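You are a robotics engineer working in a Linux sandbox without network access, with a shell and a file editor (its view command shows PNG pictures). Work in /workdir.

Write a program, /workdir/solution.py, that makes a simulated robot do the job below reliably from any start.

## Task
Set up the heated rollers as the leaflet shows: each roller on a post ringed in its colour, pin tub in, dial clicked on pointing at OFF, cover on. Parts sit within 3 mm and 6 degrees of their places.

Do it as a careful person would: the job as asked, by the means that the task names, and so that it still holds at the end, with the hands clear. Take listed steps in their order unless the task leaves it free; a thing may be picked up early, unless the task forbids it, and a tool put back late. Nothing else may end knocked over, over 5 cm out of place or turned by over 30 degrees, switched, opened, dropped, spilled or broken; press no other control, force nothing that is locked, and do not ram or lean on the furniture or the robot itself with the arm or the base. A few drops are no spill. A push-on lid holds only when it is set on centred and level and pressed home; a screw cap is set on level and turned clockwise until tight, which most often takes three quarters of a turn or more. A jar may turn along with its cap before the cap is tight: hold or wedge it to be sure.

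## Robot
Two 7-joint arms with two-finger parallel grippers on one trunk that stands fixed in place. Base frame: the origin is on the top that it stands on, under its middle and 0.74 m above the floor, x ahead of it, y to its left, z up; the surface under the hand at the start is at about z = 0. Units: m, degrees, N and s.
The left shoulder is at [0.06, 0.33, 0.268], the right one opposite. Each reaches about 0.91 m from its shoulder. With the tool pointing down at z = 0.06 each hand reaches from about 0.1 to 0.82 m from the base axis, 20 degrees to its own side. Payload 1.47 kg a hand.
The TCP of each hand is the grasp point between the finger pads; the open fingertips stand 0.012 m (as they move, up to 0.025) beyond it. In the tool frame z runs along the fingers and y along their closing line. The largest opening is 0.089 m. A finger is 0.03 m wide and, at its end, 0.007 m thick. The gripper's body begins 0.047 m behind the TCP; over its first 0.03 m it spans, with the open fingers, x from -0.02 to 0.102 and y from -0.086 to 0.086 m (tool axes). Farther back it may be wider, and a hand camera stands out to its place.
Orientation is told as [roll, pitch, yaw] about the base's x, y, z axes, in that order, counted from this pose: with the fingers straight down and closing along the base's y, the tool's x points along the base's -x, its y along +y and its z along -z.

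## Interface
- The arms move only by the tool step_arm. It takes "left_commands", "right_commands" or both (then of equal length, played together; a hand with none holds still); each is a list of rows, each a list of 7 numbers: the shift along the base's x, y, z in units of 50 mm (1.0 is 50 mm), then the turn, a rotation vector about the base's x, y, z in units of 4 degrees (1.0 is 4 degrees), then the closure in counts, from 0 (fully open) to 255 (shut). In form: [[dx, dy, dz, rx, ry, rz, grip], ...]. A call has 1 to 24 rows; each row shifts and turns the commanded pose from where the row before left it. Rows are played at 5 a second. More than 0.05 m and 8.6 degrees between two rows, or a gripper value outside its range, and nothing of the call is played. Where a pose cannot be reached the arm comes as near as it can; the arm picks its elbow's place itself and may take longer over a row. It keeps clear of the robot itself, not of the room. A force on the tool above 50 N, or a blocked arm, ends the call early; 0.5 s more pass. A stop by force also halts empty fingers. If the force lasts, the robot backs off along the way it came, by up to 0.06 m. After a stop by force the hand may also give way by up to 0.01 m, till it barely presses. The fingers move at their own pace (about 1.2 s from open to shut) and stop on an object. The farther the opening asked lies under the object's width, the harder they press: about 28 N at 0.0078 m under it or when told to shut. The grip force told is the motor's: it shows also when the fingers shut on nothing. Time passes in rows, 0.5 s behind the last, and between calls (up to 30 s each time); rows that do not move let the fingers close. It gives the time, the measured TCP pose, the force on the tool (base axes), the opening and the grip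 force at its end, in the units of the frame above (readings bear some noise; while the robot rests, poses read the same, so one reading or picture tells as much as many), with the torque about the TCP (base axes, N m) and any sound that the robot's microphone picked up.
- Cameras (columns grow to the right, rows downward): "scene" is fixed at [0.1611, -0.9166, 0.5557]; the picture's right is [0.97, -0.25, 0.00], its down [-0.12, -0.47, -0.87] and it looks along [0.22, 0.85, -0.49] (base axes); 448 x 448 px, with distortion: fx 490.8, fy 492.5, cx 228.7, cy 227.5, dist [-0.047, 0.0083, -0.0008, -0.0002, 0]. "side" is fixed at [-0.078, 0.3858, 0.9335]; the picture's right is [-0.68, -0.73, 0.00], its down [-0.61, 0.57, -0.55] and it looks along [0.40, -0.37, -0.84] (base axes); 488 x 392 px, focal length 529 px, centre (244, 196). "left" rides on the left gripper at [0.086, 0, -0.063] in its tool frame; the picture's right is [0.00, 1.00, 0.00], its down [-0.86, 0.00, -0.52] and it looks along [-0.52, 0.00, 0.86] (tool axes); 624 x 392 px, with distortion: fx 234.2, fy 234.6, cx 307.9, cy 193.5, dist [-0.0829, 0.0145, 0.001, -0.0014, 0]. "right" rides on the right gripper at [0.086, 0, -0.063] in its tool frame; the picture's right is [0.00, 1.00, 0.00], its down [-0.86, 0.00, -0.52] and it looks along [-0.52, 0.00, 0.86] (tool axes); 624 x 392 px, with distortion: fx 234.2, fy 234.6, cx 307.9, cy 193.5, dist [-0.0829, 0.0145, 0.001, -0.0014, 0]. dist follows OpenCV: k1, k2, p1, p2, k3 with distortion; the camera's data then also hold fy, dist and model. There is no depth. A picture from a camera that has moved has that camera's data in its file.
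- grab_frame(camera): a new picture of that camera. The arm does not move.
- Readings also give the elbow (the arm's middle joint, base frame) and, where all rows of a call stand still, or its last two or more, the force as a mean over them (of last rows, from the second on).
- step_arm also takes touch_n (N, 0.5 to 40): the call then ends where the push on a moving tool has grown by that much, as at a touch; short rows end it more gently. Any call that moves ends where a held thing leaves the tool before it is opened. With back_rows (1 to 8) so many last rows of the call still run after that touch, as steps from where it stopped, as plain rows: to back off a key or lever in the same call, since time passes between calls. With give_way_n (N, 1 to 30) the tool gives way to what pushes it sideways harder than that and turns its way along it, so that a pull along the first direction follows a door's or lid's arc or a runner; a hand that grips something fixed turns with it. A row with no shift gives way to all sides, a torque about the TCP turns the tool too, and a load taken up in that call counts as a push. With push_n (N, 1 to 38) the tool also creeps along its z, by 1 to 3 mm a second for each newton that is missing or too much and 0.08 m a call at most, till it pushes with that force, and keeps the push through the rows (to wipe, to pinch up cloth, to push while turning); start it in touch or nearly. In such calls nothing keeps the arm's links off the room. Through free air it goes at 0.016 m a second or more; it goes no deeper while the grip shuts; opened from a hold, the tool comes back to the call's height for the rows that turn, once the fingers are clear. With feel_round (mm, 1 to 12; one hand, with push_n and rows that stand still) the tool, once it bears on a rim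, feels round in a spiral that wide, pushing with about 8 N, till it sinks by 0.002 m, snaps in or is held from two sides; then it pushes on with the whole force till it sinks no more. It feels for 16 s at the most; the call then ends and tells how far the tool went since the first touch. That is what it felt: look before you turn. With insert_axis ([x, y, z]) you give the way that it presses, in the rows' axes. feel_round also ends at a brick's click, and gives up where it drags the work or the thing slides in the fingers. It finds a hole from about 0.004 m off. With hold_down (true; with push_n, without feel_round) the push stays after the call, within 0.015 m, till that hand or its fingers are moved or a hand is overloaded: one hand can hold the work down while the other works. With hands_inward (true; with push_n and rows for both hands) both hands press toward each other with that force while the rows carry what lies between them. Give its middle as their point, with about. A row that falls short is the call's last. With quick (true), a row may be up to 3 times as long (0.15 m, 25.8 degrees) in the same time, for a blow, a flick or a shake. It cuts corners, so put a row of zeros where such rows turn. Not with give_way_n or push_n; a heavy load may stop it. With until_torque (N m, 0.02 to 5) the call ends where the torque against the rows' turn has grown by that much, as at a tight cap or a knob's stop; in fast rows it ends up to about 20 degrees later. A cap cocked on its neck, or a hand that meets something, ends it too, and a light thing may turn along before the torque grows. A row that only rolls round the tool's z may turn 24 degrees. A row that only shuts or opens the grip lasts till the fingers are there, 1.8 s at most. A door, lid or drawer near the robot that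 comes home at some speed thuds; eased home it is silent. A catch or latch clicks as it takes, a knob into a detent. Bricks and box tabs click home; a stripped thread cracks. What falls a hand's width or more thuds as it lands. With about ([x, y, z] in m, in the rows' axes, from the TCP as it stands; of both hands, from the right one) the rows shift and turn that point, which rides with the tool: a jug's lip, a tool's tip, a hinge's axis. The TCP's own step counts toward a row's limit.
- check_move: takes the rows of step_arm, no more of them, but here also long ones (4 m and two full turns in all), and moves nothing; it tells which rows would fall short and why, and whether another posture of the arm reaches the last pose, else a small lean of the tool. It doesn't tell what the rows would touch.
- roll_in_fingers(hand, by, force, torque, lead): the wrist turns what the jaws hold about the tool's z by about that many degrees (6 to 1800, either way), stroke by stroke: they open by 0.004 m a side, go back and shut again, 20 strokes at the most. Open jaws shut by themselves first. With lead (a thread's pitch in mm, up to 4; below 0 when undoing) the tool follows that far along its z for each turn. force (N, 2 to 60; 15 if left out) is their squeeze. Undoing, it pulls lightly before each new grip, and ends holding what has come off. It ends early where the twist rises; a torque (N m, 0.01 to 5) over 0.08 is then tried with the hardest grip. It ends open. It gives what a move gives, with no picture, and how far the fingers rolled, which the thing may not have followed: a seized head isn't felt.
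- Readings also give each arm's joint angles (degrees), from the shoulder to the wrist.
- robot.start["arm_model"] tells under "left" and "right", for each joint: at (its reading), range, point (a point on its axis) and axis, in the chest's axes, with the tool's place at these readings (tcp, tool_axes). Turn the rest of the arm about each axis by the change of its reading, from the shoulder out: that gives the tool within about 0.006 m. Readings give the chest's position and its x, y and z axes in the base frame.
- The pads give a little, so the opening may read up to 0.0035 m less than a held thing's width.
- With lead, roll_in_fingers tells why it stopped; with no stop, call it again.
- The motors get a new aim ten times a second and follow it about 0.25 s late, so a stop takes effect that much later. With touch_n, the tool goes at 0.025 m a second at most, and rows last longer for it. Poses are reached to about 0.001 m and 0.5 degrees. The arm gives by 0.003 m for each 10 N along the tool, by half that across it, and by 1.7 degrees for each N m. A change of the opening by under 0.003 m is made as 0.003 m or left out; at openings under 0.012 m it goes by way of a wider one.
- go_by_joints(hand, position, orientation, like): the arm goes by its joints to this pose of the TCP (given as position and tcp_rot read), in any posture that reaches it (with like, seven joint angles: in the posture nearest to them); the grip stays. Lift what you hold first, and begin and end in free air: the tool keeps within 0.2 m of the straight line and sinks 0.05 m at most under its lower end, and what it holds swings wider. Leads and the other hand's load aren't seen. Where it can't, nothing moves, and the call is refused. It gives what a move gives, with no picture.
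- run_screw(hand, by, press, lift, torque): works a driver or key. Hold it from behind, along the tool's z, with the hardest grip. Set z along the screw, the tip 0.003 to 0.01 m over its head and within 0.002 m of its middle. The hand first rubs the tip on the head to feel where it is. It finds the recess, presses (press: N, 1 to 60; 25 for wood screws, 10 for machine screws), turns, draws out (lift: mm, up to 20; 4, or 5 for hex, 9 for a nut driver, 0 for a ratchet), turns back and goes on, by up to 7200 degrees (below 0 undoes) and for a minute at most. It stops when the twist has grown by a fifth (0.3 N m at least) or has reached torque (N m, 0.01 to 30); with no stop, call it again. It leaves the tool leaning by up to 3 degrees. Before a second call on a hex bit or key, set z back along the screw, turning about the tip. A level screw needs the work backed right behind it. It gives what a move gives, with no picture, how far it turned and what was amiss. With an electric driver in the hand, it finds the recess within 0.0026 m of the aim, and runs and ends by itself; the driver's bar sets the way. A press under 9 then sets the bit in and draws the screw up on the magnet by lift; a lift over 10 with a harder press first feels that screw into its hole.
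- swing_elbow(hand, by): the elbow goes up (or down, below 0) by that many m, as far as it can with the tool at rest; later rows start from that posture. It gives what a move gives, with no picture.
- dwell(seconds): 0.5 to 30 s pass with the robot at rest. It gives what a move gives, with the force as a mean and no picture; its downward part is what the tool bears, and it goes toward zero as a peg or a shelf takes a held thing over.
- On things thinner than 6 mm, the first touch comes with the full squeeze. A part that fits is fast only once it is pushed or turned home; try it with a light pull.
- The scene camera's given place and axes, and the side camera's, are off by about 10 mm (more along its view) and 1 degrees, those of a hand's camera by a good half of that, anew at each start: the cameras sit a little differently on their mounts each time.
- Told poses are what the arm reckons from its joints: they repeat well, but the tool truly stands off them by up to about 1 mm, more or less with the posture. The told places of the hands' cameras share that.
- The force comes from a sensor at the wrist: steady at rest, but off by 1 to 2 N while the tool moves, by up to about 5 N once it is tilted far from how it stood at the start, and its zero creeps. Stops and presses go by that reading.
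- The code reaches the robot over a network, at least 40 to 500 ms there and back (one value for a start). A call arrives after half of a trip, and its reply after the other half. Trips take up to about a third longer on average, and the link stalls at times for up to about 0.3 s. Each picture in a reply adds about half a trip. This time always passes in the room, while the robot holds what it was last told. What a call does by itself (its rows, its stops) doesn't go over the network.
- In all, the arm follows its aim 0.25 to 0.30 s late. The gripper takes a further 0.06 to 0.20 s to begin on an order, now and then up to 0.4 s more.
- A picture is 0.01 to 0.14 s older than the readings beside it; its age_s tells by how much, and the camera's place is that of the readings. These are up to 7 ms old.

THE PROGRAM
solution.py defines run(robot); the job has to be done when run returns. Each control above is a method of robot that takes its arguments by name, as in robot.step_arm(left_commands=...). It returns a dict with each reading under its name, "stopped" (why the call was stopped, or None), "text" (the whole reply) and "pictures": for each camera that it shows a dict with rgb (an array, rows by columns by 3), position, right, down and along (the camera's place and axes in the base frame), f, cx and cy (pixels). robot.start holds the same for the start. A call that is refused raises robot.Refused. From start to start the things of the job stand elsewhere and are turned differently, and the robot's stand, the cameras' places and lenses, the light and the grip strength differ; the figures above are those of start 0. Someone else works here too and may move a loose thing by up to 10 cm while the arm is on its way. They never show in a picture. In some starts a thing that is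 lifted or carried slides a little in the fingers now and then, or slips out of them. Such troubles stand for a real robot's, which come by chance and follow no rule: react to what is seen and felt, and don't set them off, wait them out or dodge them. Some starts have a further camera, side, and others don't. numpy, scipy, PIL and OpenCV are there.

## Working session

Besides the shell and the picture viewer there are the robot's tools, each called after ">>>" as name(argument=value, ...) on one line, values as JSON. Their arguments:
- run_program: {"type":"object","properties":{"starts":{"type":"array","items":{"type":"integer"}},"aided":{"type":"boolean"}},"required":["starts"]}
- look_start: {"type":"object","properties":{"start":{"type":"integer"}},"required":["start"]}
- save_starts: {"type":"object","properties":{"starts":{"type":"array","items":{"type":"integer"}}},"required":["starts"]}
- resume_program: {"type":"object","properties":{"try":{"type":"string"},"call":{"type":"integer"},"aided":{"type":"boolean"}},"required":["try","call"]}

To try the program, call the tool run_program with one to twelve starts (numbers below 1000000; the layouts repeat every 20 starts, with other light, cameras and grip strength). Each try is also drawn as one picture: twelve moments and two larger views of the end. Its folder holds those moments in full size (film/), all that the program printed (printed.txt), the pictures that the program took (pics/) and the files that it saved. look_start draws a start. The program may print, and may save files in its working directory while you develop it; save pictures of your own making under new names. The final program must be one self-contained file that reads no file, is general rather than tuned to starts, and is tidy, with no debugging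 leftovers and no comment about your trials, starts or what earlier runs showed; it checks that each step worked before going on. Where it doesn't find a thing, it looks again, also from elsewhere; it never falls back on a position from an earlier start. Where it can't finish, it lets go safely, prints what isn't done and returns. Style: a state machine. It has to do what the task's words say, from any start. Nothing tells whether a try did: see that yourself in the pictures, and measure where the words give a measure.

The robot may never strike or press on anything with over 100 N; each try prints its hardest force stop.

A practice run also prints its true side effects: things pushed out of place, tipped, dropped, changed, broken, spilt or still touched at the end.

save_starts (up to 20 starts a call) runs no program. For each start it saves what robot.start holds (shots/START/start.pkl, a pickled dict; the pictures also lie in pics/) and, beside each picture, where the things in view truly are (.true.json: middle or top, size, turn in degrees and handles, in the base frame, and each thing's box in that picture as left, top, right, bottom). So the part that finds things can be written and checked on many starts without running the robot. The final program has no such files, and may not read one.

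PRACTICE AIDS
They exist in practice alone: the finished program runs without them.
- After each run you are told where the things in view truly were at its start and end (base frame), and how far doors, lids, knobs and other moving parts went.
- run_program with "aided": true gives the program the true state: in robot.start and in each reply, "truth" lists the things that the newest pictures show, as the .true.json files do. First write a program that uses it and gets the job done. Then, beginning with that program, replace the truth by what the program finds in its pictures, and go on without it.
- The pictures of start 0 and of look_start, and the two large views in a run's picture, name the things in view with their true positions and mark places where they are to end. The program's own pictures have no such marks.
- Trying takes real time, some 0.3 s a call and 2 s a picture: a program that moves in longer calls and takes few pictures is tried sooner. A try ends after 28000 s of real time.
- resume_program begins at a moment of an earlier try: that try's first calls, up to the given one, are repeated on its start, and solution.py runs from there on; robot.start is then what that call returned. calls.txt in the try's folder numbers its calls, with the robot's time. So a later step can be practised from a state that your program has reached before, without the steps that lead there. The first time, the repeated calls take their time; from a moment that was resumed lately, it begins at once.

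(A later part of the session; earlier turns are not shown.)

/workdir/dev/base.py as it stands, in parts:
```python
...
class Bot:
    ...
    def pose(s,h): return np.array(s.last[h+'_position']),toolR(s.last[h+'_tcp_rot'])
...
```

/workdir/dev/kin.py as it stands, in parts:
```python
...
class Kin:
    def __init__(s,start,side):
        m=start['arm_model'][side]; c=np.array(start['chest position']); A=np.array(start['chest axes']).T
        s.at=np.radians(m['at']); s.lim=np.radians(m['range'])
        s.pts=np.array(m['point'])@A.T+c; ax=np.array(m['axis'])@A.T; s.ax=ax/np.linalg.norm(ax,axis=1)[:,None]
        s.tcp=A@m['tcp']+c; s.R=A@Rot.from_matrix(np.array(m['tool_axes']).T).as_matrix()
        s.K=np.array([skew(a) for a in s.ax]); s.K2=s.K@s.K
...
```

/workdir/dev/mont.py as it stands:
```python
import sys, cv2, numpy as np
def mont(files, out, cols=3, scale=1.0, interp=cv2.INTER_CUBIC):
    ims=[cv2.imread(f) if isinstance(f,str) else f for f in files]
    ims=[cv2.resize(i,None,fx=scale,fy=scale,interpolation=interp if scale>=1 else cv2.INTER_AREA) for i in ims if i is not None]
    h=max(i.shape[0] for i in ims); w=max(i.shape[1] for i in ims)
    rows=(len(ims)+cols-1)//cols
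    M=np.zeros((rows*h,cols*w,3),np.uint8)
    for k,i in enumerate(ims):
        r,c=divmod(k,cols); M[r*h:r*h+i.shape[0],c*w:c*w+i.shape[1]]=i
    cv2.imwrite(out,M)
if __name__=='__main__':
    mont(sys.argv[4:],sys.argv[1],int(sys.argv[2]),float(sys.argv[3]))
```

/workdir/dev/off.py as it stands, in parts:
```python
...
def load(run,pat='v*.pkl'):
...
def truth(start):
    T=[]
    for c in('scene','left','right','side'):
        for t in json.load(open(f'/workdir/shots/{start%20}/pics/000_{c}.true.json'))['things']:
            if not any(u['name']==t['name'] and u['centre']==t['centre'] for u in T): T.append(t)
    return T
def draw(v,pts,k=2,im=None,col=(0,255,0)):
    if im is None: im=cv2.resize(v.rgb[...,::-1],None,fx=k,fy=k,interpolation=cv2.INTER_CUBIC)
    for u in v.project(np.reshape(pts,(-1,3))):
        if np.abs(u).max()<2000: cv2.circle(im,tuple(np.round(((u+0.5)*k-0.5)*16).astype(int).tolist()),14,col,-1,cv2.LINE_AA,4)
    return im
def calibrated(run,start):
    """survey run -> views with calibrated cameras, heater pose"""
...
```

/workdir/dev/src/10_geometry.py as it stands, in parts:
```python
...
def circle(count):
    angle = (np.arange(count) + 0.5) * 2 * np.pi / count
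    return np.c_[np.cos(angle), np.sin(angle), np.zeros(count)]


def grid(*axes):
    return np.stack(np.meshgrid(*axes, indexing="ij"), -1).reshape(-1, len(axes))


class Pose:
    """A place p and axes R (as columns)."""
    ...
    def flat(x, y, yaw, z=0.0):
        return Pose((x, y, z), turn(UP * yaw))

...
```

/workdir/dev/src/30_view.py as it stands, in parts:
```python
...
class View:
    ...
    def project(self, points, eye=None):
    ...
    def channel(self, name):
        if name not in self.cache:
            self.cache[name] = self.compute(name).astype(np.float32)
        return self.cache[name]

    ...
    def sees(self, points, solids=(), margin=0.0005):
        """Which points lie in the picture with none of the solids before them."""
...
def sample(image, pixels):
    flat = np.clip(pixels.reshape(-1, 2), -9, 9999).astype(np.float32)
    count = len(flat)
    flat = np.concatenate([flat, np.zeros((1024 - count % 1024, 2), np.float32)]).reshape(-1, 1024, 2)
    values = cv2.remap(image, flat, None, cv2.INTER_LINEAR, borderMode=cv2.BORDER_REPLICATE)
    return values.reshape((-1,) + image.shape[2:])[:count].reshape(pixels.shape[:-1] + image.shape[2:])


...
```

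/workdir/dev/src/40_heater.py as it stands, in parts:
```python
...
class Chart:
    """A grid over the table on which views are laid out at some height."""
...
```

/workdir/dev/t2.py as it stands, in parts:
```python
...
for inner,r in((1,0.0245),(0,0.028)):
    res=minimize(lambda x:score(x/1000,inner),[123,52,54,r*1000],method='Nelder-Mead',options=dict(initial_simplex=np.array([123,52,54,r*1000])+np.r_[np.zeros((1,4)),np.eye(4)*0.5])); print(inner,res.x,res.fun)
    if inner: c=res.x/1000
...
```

View /workdir/view/a.png

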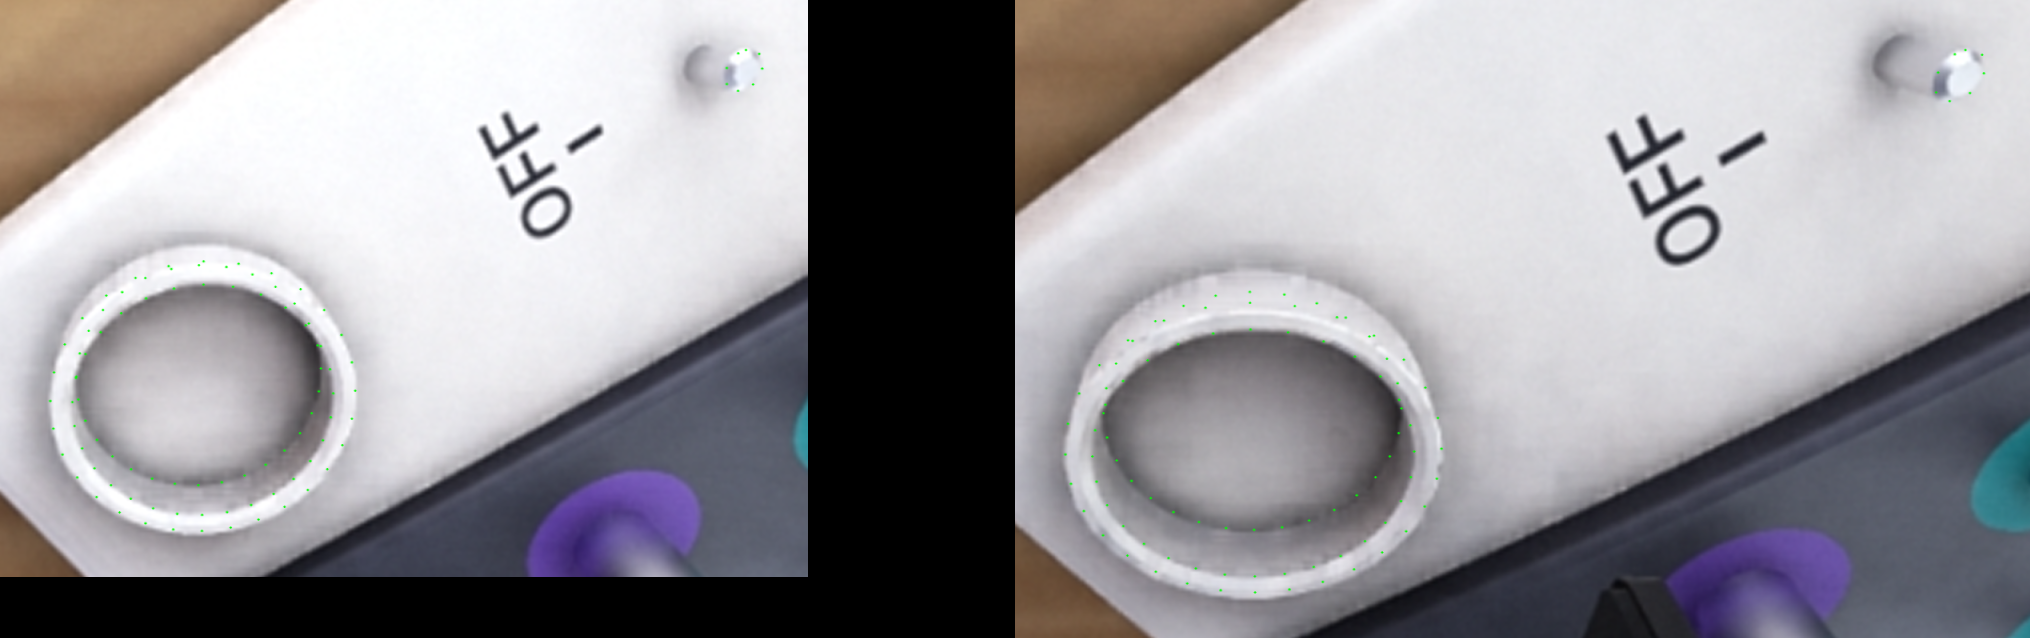

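```bash
cd /workdir/dev; sed -i 's/^WELL, WELL_RADIUS.*/WELL, WELL_RADIUS, WELL_TOP = np.array([0.123, 0.052, 0]), 0.028, 0.054/; s/^SPINDLE, SPINDLE_TOP.*/SPINDLE, SPINDLE_TOP = np.array([0.123, -0.050, 0]), 0.052/' src/40_heater.py
cat >> off.py <<'EOF'
def crop(v,pts,k=4,pad=15,gain=1.0):
    pts=np.reshape(pts,(-1,3)); u=v.project(pts)
    im=cv2.resize(np.clip(v.rgb[...,::-1]*gain,0,255).astype(np.uint8),None,fx=k,fy=k,interpolation=cv2.INTER_CUBIC)
    im=draw(v,pts,k,im); lo=np.maximum(0,(u.min(0)-pad)*k).astype(int); hi=np.maximum(lo+4,((u.max(0)+pad)*k)).astype(int)
    im=im[lo[1]:hi[1],lo[0]:hi[0]]
    return im if im.size else np.zeros((4,4,3),np.uint8)
def wire(b,step=0.005):
    P=[]
    for i in range(3):
        for s in grid((-1,1),(-1,1)):
            t=np.linspace(-1,1,int(2*b.half[i]/step)+2); q=np.zeros((len(t),3)); q[:,i]=t; q[:,[(i+1)%3,(i+2)%3]]=s; P.append(q*b.half)
    return b.pose.at(np.concatenate(P))
EOF
cat > t3.py <<'EOF'
from off import *
V,H,c=calibrated('004_start0',0)
W=load('/workdir/runs/002_start0')
for v in W: v.camera.correction=c[v.side][0]; v.camera.calibrated=True
mont([v.rgb[...,::-1] for v in W[6:11]],'../view/b.png',3,1)
ring=circle(24); t=np.array([0.245,-0.331,0]); d=np.array([0.271,-0.436,0])
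tub=np.r_[t+ring*0.023+UP*0.008,t+ring*0.024+UP*0.050,t+ring*0.024+UP*0.058]
dial=np.r_[d+ring*0.017+UP*0.008,d+ring*0.0165+UP*0.026]
ims=[crop(W[i],tub,4) for i in(3,4,5,6)]+[crop(W[i],dial,6,gain=1.6) for i in(3,5,6,7)]
mont(ims,'../view/a.png',4,0.8)
EOF
python3 t3.py
```

```text
(no output)
```

View /workdir/view/a.png

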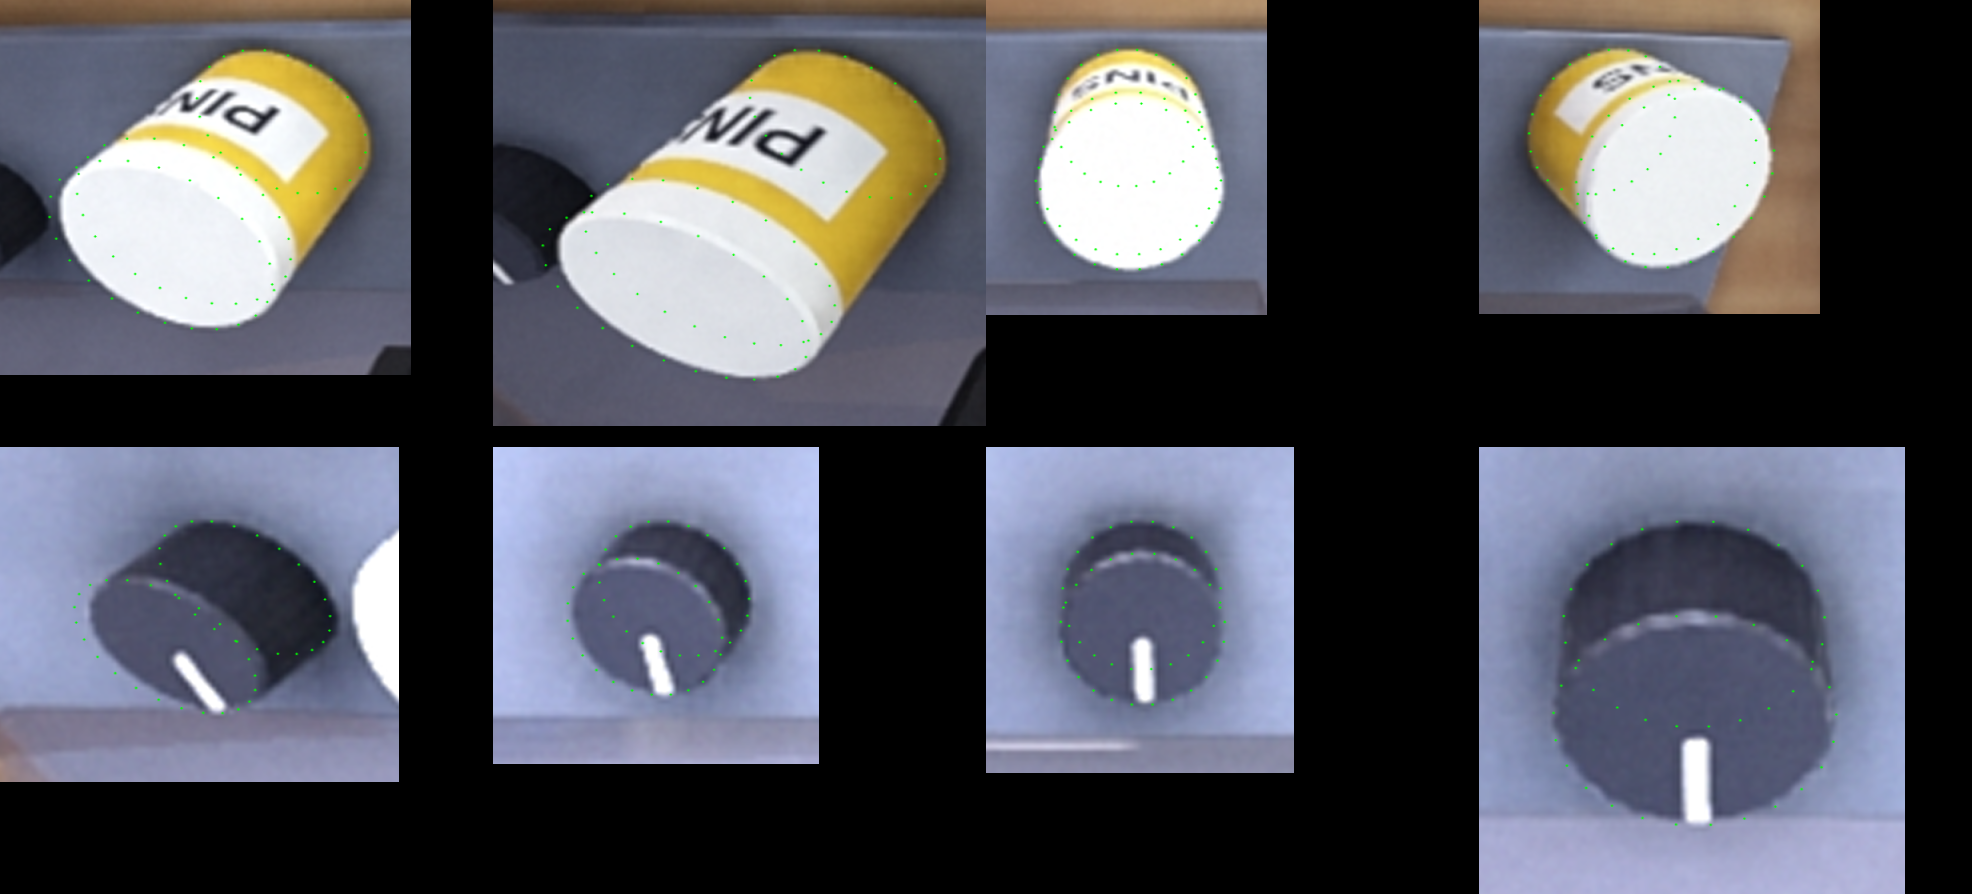

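View /workdir/view/b.png

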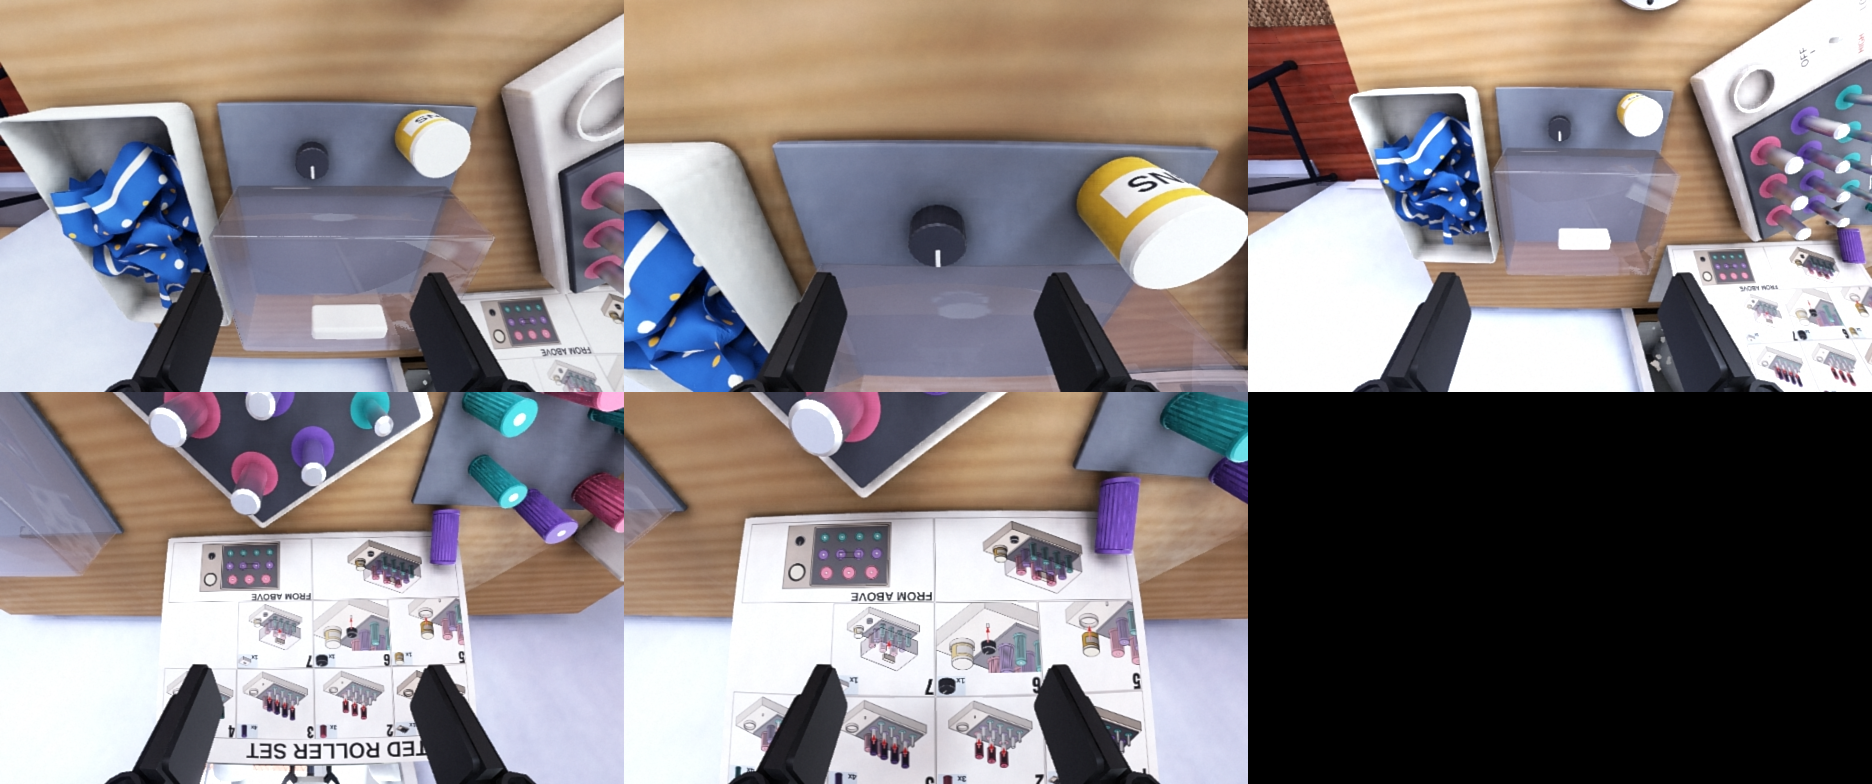

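```bash
cd /workdir/dev; cat > t4.py <<'EOF'
from off import *
V,H,c=calibrated('004_start0',0)
W=load('/workdir/runs/002_start0')
for v in W: v.camera.correction=c[v.side][0]; v.camera.calibrated=True
C=Pose.flat(0.399,-0.401,np.radians(-90),0.008)
hb=Box(C,(-0.035,-0.008,0.091),(0.035,0.008,0.113)); cb=Box(C,(-0.12,-0.095,0),(0.12,0.095,0.091))
vs=[W[5],W[6],W[8],V[5],V[6],V[7],V[8],V[9]]
mont([crop(v,wire(hb,0.004),5,gain=0.8) for v in vs],'../view/a.png',4,0.9)
mont([crop(v,wire(cb,0.01),2) for v in [W[6],W[8],V[5],V[7],V[8],V[9]]],'../view/b.png',3,1)
for s in range(20):
    T=json.load(open(f'/workdir/shots/{s}/pics/000_scene.true.json'))['things']
    if s==0: print([t['name'] for t in T])
names={}
for s in range(20):
    for t in truth(s):
        if 'hair' not in t['name']: names.setdefault(t['name'],[]).append((s,t['centre'],t['size'],t['yaw']))
for k,v in names.items():
    if k not in('roller heater','pin tub','heat dial','roller cover'):
        print(k); [print('  ',x) for x in v[:20]]
EOF
python3 t4.py
```

```text
['roller heater', 'pink hair roller', 'pink hair roller', 'pink hair roller', 'purple hair roller', 'purple hair roller', 'purple hair roller', 'purple hair roller', 'teal hair roller', 'teal hair roller', 'teal hair roller', 'teal hair roller', 'pin tub', 'roller cover', 'heat dial', 'roller set leaflet']Traceback (most recent call last):
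  File "/workdir/dev/t4.py", line 16, in <module>
    if 'hair' not in t['name']: names.setdefault(t['name'],[]).append((s,t['centre'],t['size'],t['yaw']))
                                                                                     ~^^^^^^^^
KeyError: 'size'
```

View /workdir/view/a.png

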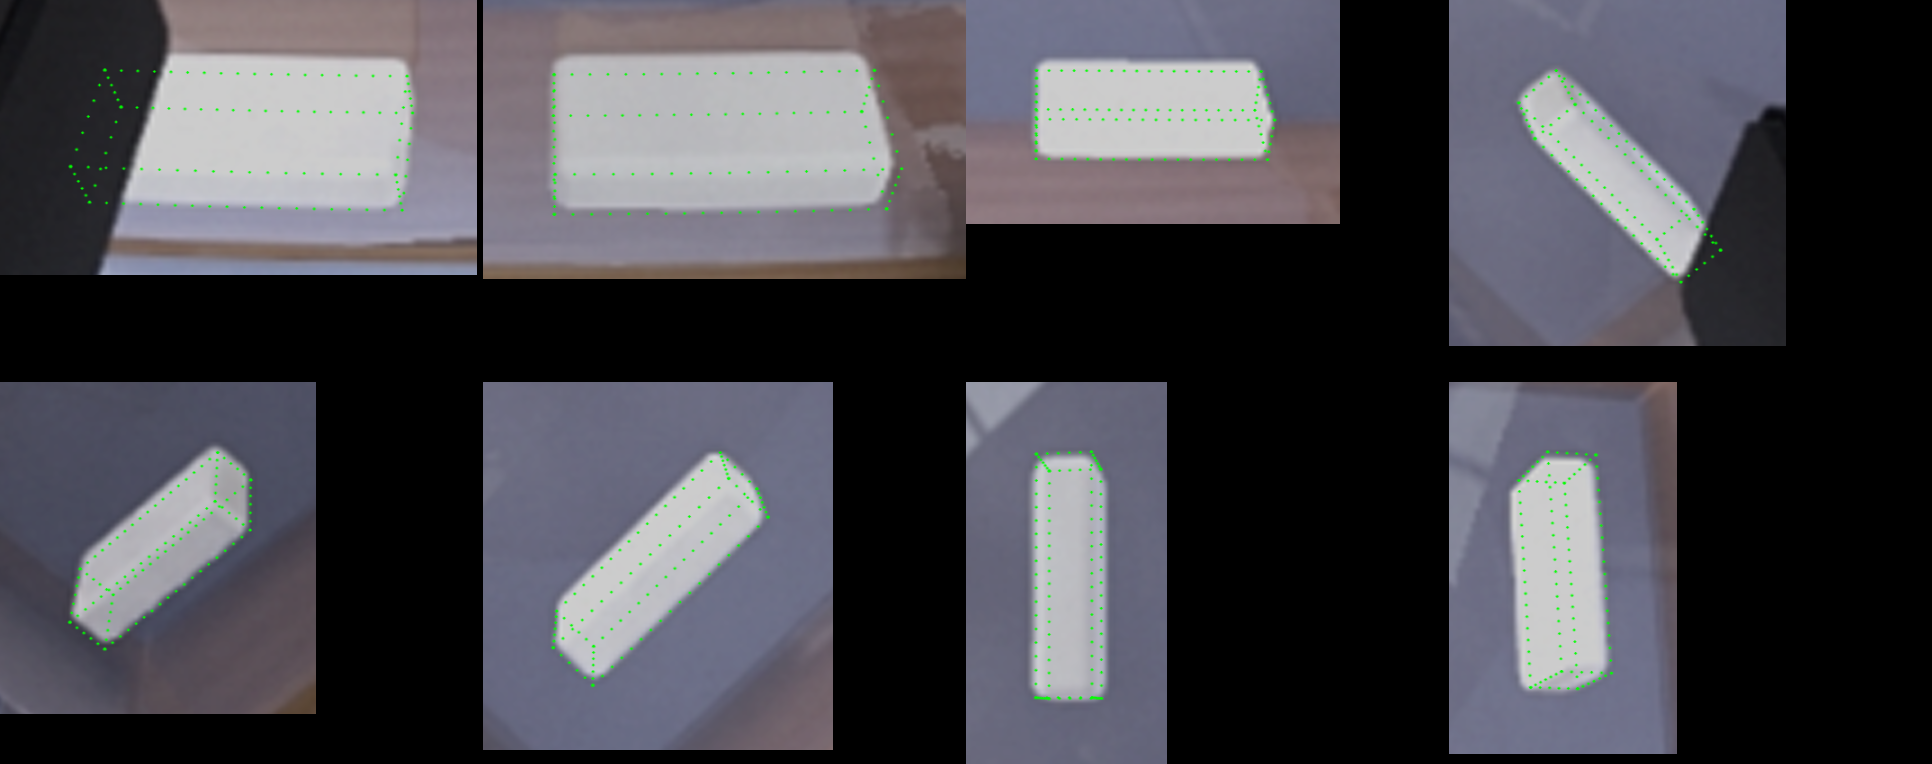

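View /workdir/view/b.png

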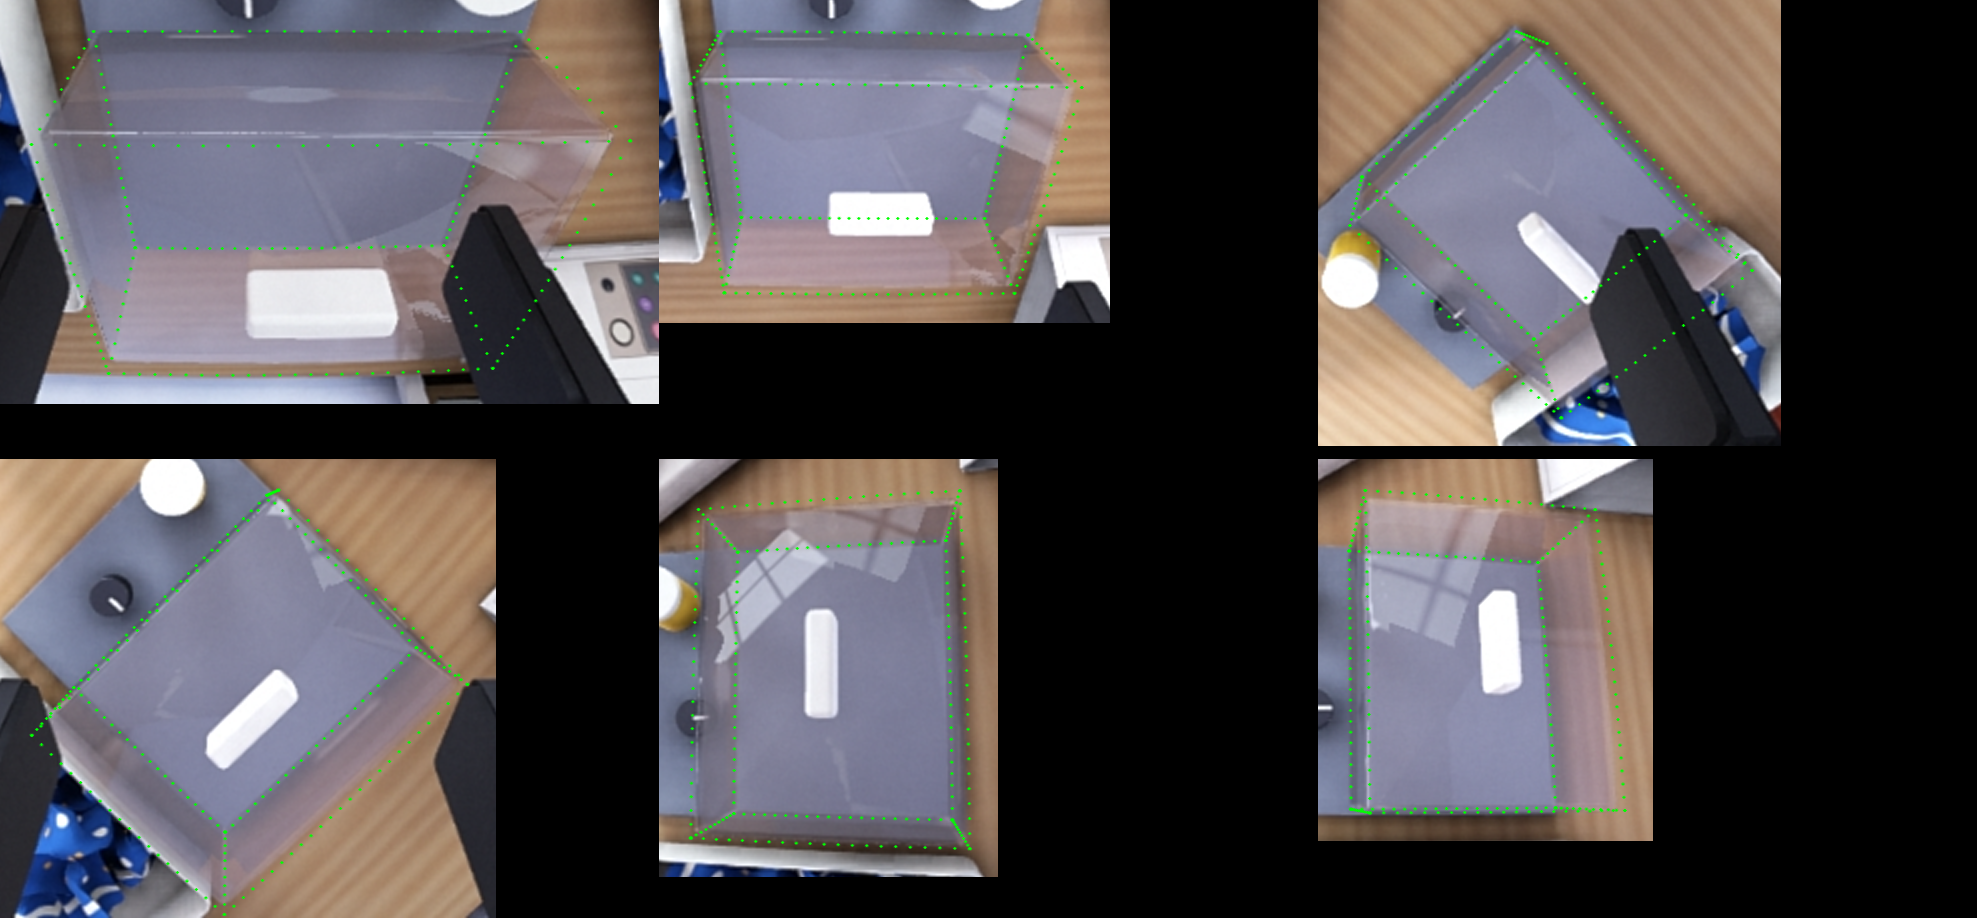

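```bash
cd /workdir/dev; cat > t4.py <<'EOF'
from off import *
names={}
for s in range(20):
    for t in truth(s):
        if 'hair' not in t['name']: names.setdefault(t['name'],[]).append((s,t.get('centre'),t.get('size'),t.get('yaw')))
for k,v in names.items():
    if k not in('roller heater','pin tub','heat dial','roller cover'):
        print(k); [print('  ',x) for x in v[:(20 if 'leaf' in k else 7)]]
ims=[]
for run,s in(('004_start0',0),('004_start2',2),('004_start5',5),('004_start14',14)):
    V,H,c=calibrated(run,s)
    for z in (0.0,0.11):
        ch=Chart(0.003,(0.0,-0.85),(0.8,0.85))
        L=np.stack([ch.lay([V[0]]+V[5:11]+V[15:],z,lambda v:v.channel('colour')[...,k].copy()) for k in range(3)],-1)
        im=np.nan_to_num(np.nanmedian(L,0))[::-1,::-1,::-1]
        im=np.clip(im*255,0,255).astype(np.uint8).copy()
        for x in np.arange(0,0.8,0.1):
            for y in np.arange(-0.8,0.85,0.1): cv2.circle(im,(int(im.shape[1]-1-(y+0.85)/0.003),int(im.shape[0]-1-x/0.003)),1,(0,255,0),-1)
        ims.append(im)
mont(ims,'../view/a.png',2,1.6)
EOF
python3 t4.py 2>/dev/null
```

```text
roller set leaflet
   (0, [0.601, 0.001, 0.133], [0.42, 0.193, 0.265], -88.0)
   (2, [0.62, -0.117, 0.133], [0.42, 0.193, 0.265], -90.0)
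   (4, [0.595, -0.06, 0.133], [0.42, 0.193, 0.265], -96.0)
   (6, [0.596, 0.026, 0.133], [0.42, 0.193, 0.265], -85.0)
   (7, [0.602, 0.06, 0.133], [0.42, 0.193, 0.265], -85.0)
   (10, [0.552, -0.075, 0.133], [0.42, 0.193, 0.265], -93.0)
   (11, [0.61, -0.075, 0.133], [0.42, 0.193, 0.265], -90.0)
   (13, [0.613, -0.084, 0.133], [0.42, 0.193, 0.265], -91.0)
   (14, [0.558, -0.036, 0.133], [0.42, 0.193, 0.265], -91.0)
   (15, [0.603, -0.049, 0.133], [0.42, 0.193, 0.265], -90.0)
   (17, [0.589, 0.068, 0.133], [0.42, 0.193, 0.265], -87.0)
   (18, [0.612, 0.073, 0.133], [0.42, 0.193, 0.265], -89.0)
pink t-shirt
   (1, [0.387, 0.531, 0.047], None, None)
   (5, [0.386, 0.504, 0.048], None, None)
   (9, [0.388, 0.531, 0.048], None, None)
   (19, [0.388, 0.631, 0.048], None, None)
roller board
   (3, [0.34, 0.151, 0.004], [0.25, 0.23, 0.008], -90.0)
   (8, [0.34, 0.151, 0.004], [0.25, 0.23, 0.008], -90.0)
   (12, [0.34, 0.201, 0.004], [0.25, 0.23, 0.008], -90.0)
lid board
   (16, [0.307, -0.301, 0.004], [0.25, 0.28, 0.008], -90.0)
```

View /workdir/view/a.png

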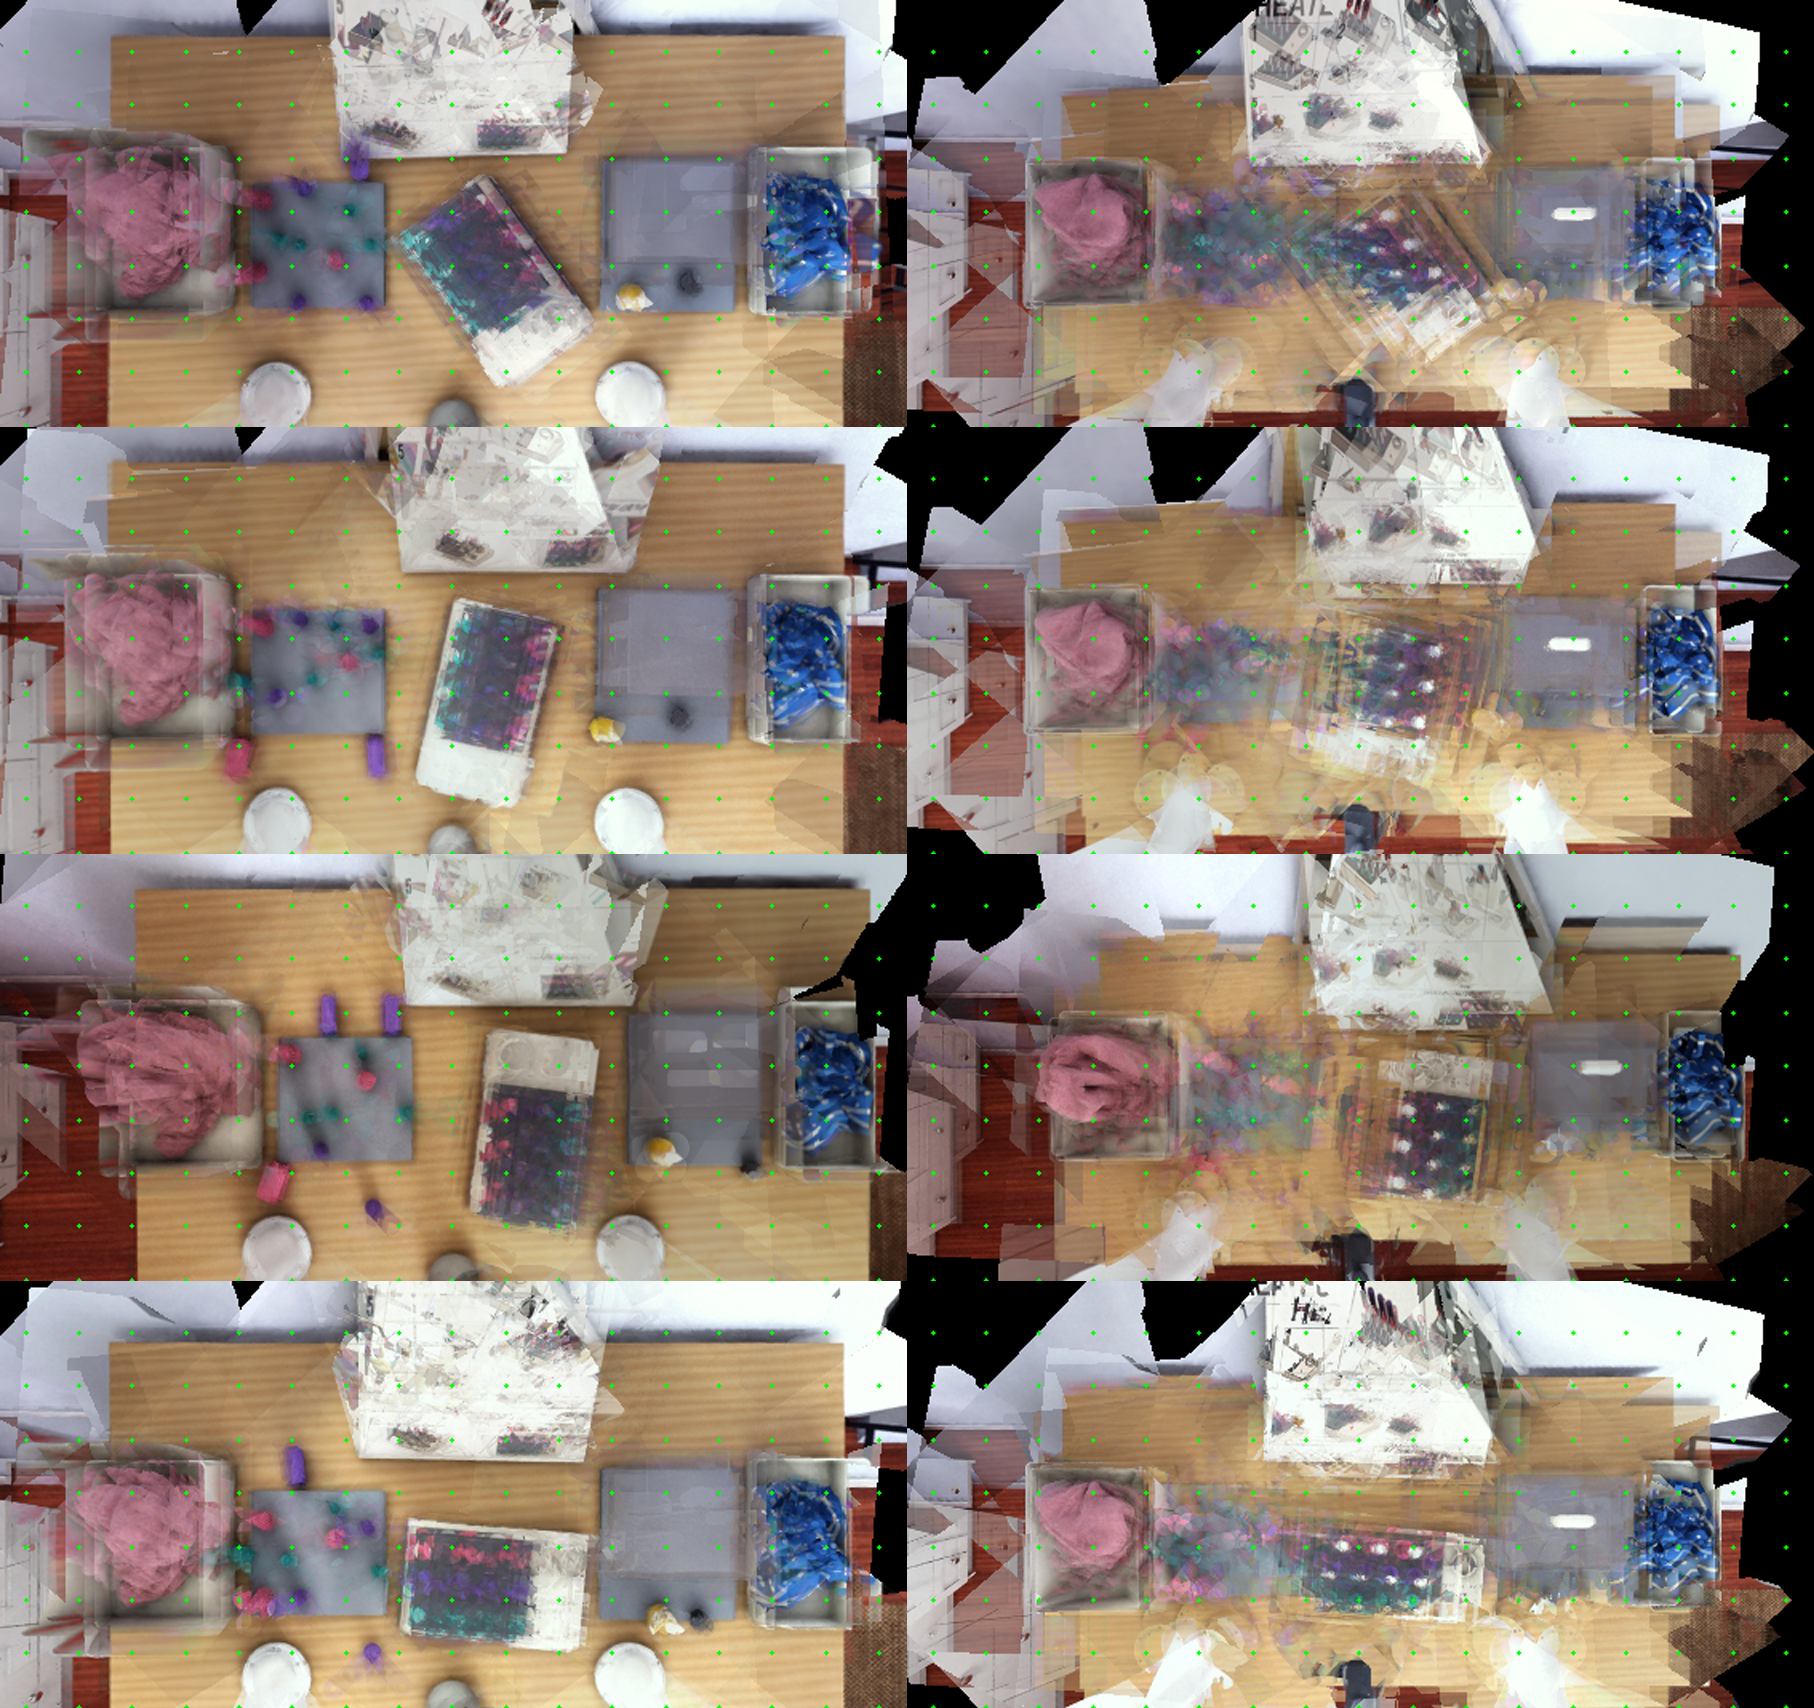

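```bash
cd /workdir/dev; cat > t5.py <<'EOF'
from off import *
from scipy.optimize import minimize
st=pickle.load(open('/workdir/shots/0/start.pkl','rb'))
m=st['arm_model']['left']; print({k:(np.round(v,4).tolist()) for k,v in m.items()})
def rim(x,n=30):
    cx,cy,hx,hy,z=x; t=np.linspace(-0.85,0.85,n)
    P=np.r_[np.c_[cx+t*hx,np.full(n,cy+hy)],np.c_[cx+t*hx,np.full(n,cy-hy)],np.c_[np.full(n,cx+hx),cy+t*hy],np.c_[np.full(n,cx-hx),cy+t*hy]]
    N=np.repeat([[0,1,0],[0,-1,0],[1,0,0],[-1,0,0]],n,0)
    return np.c_[P,np.full(len(P),z)],N
ims=[]
for run,s,g in(('004_start0',0,[(0.36,0.52,0.133,0.117,0.11),(0.365,-0.64,0.145,0.075,0.07)]),('004_start5',5,[(0.36,0.47,0.133,0.117,0.11),(0.365,-0.695,0.145,0.075,0.07)])):
    V,H,c=calibrated(run,s)
    for x0,W in zip(g,(V[15:],V[5:10])):
        def sc(x,d=0.004):
            P,N=rim(x); t=0
            for v in W:
                ok=v.sees(P); w=v.channel('white')
                t+=((2*sample(w,v.project(P))-sample(w,v.project(P+d*N))-sample(w,v.project(P-d*N)))*ok).sum()
            return -t
        best=min((minimize(sc,x1,method='Nelder-Mead',options=dict(initial_simplex=x1+np.r_[np.zeros((1,5)),np.eye(5)*0.006],xatol=2e-4,fatol=0.1)) for x1 in np.array(x0)+np.random.RandomState(0).randn(10,5)*[.005,.005,.005,.005,.012]),key=lambda r:r.fun)
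        print(s,best.x,best.fun)
        for v in W[2:]: ims.append(draw(v,rim(best.x)[0],1))
mont(ims[:6],'../view/a.png',3,1)
EOF
python3 t5.py
```

```text
Traceback (most recent call last):
  File "/workdir/dev/t5.py", line 4, in <module>
    m=st['arm_model']['left']; print({k:(np.round(v,4).tolist()) for k,v in m.items()})
                                         ~~~~~~~~^^^^^
numpy._core._exceptions._UFuncOutputCastingError: Cannot cast ufunc 'multiply' output from dtype('float64') to dtype('bool') with casting rule 'same_kind'
```

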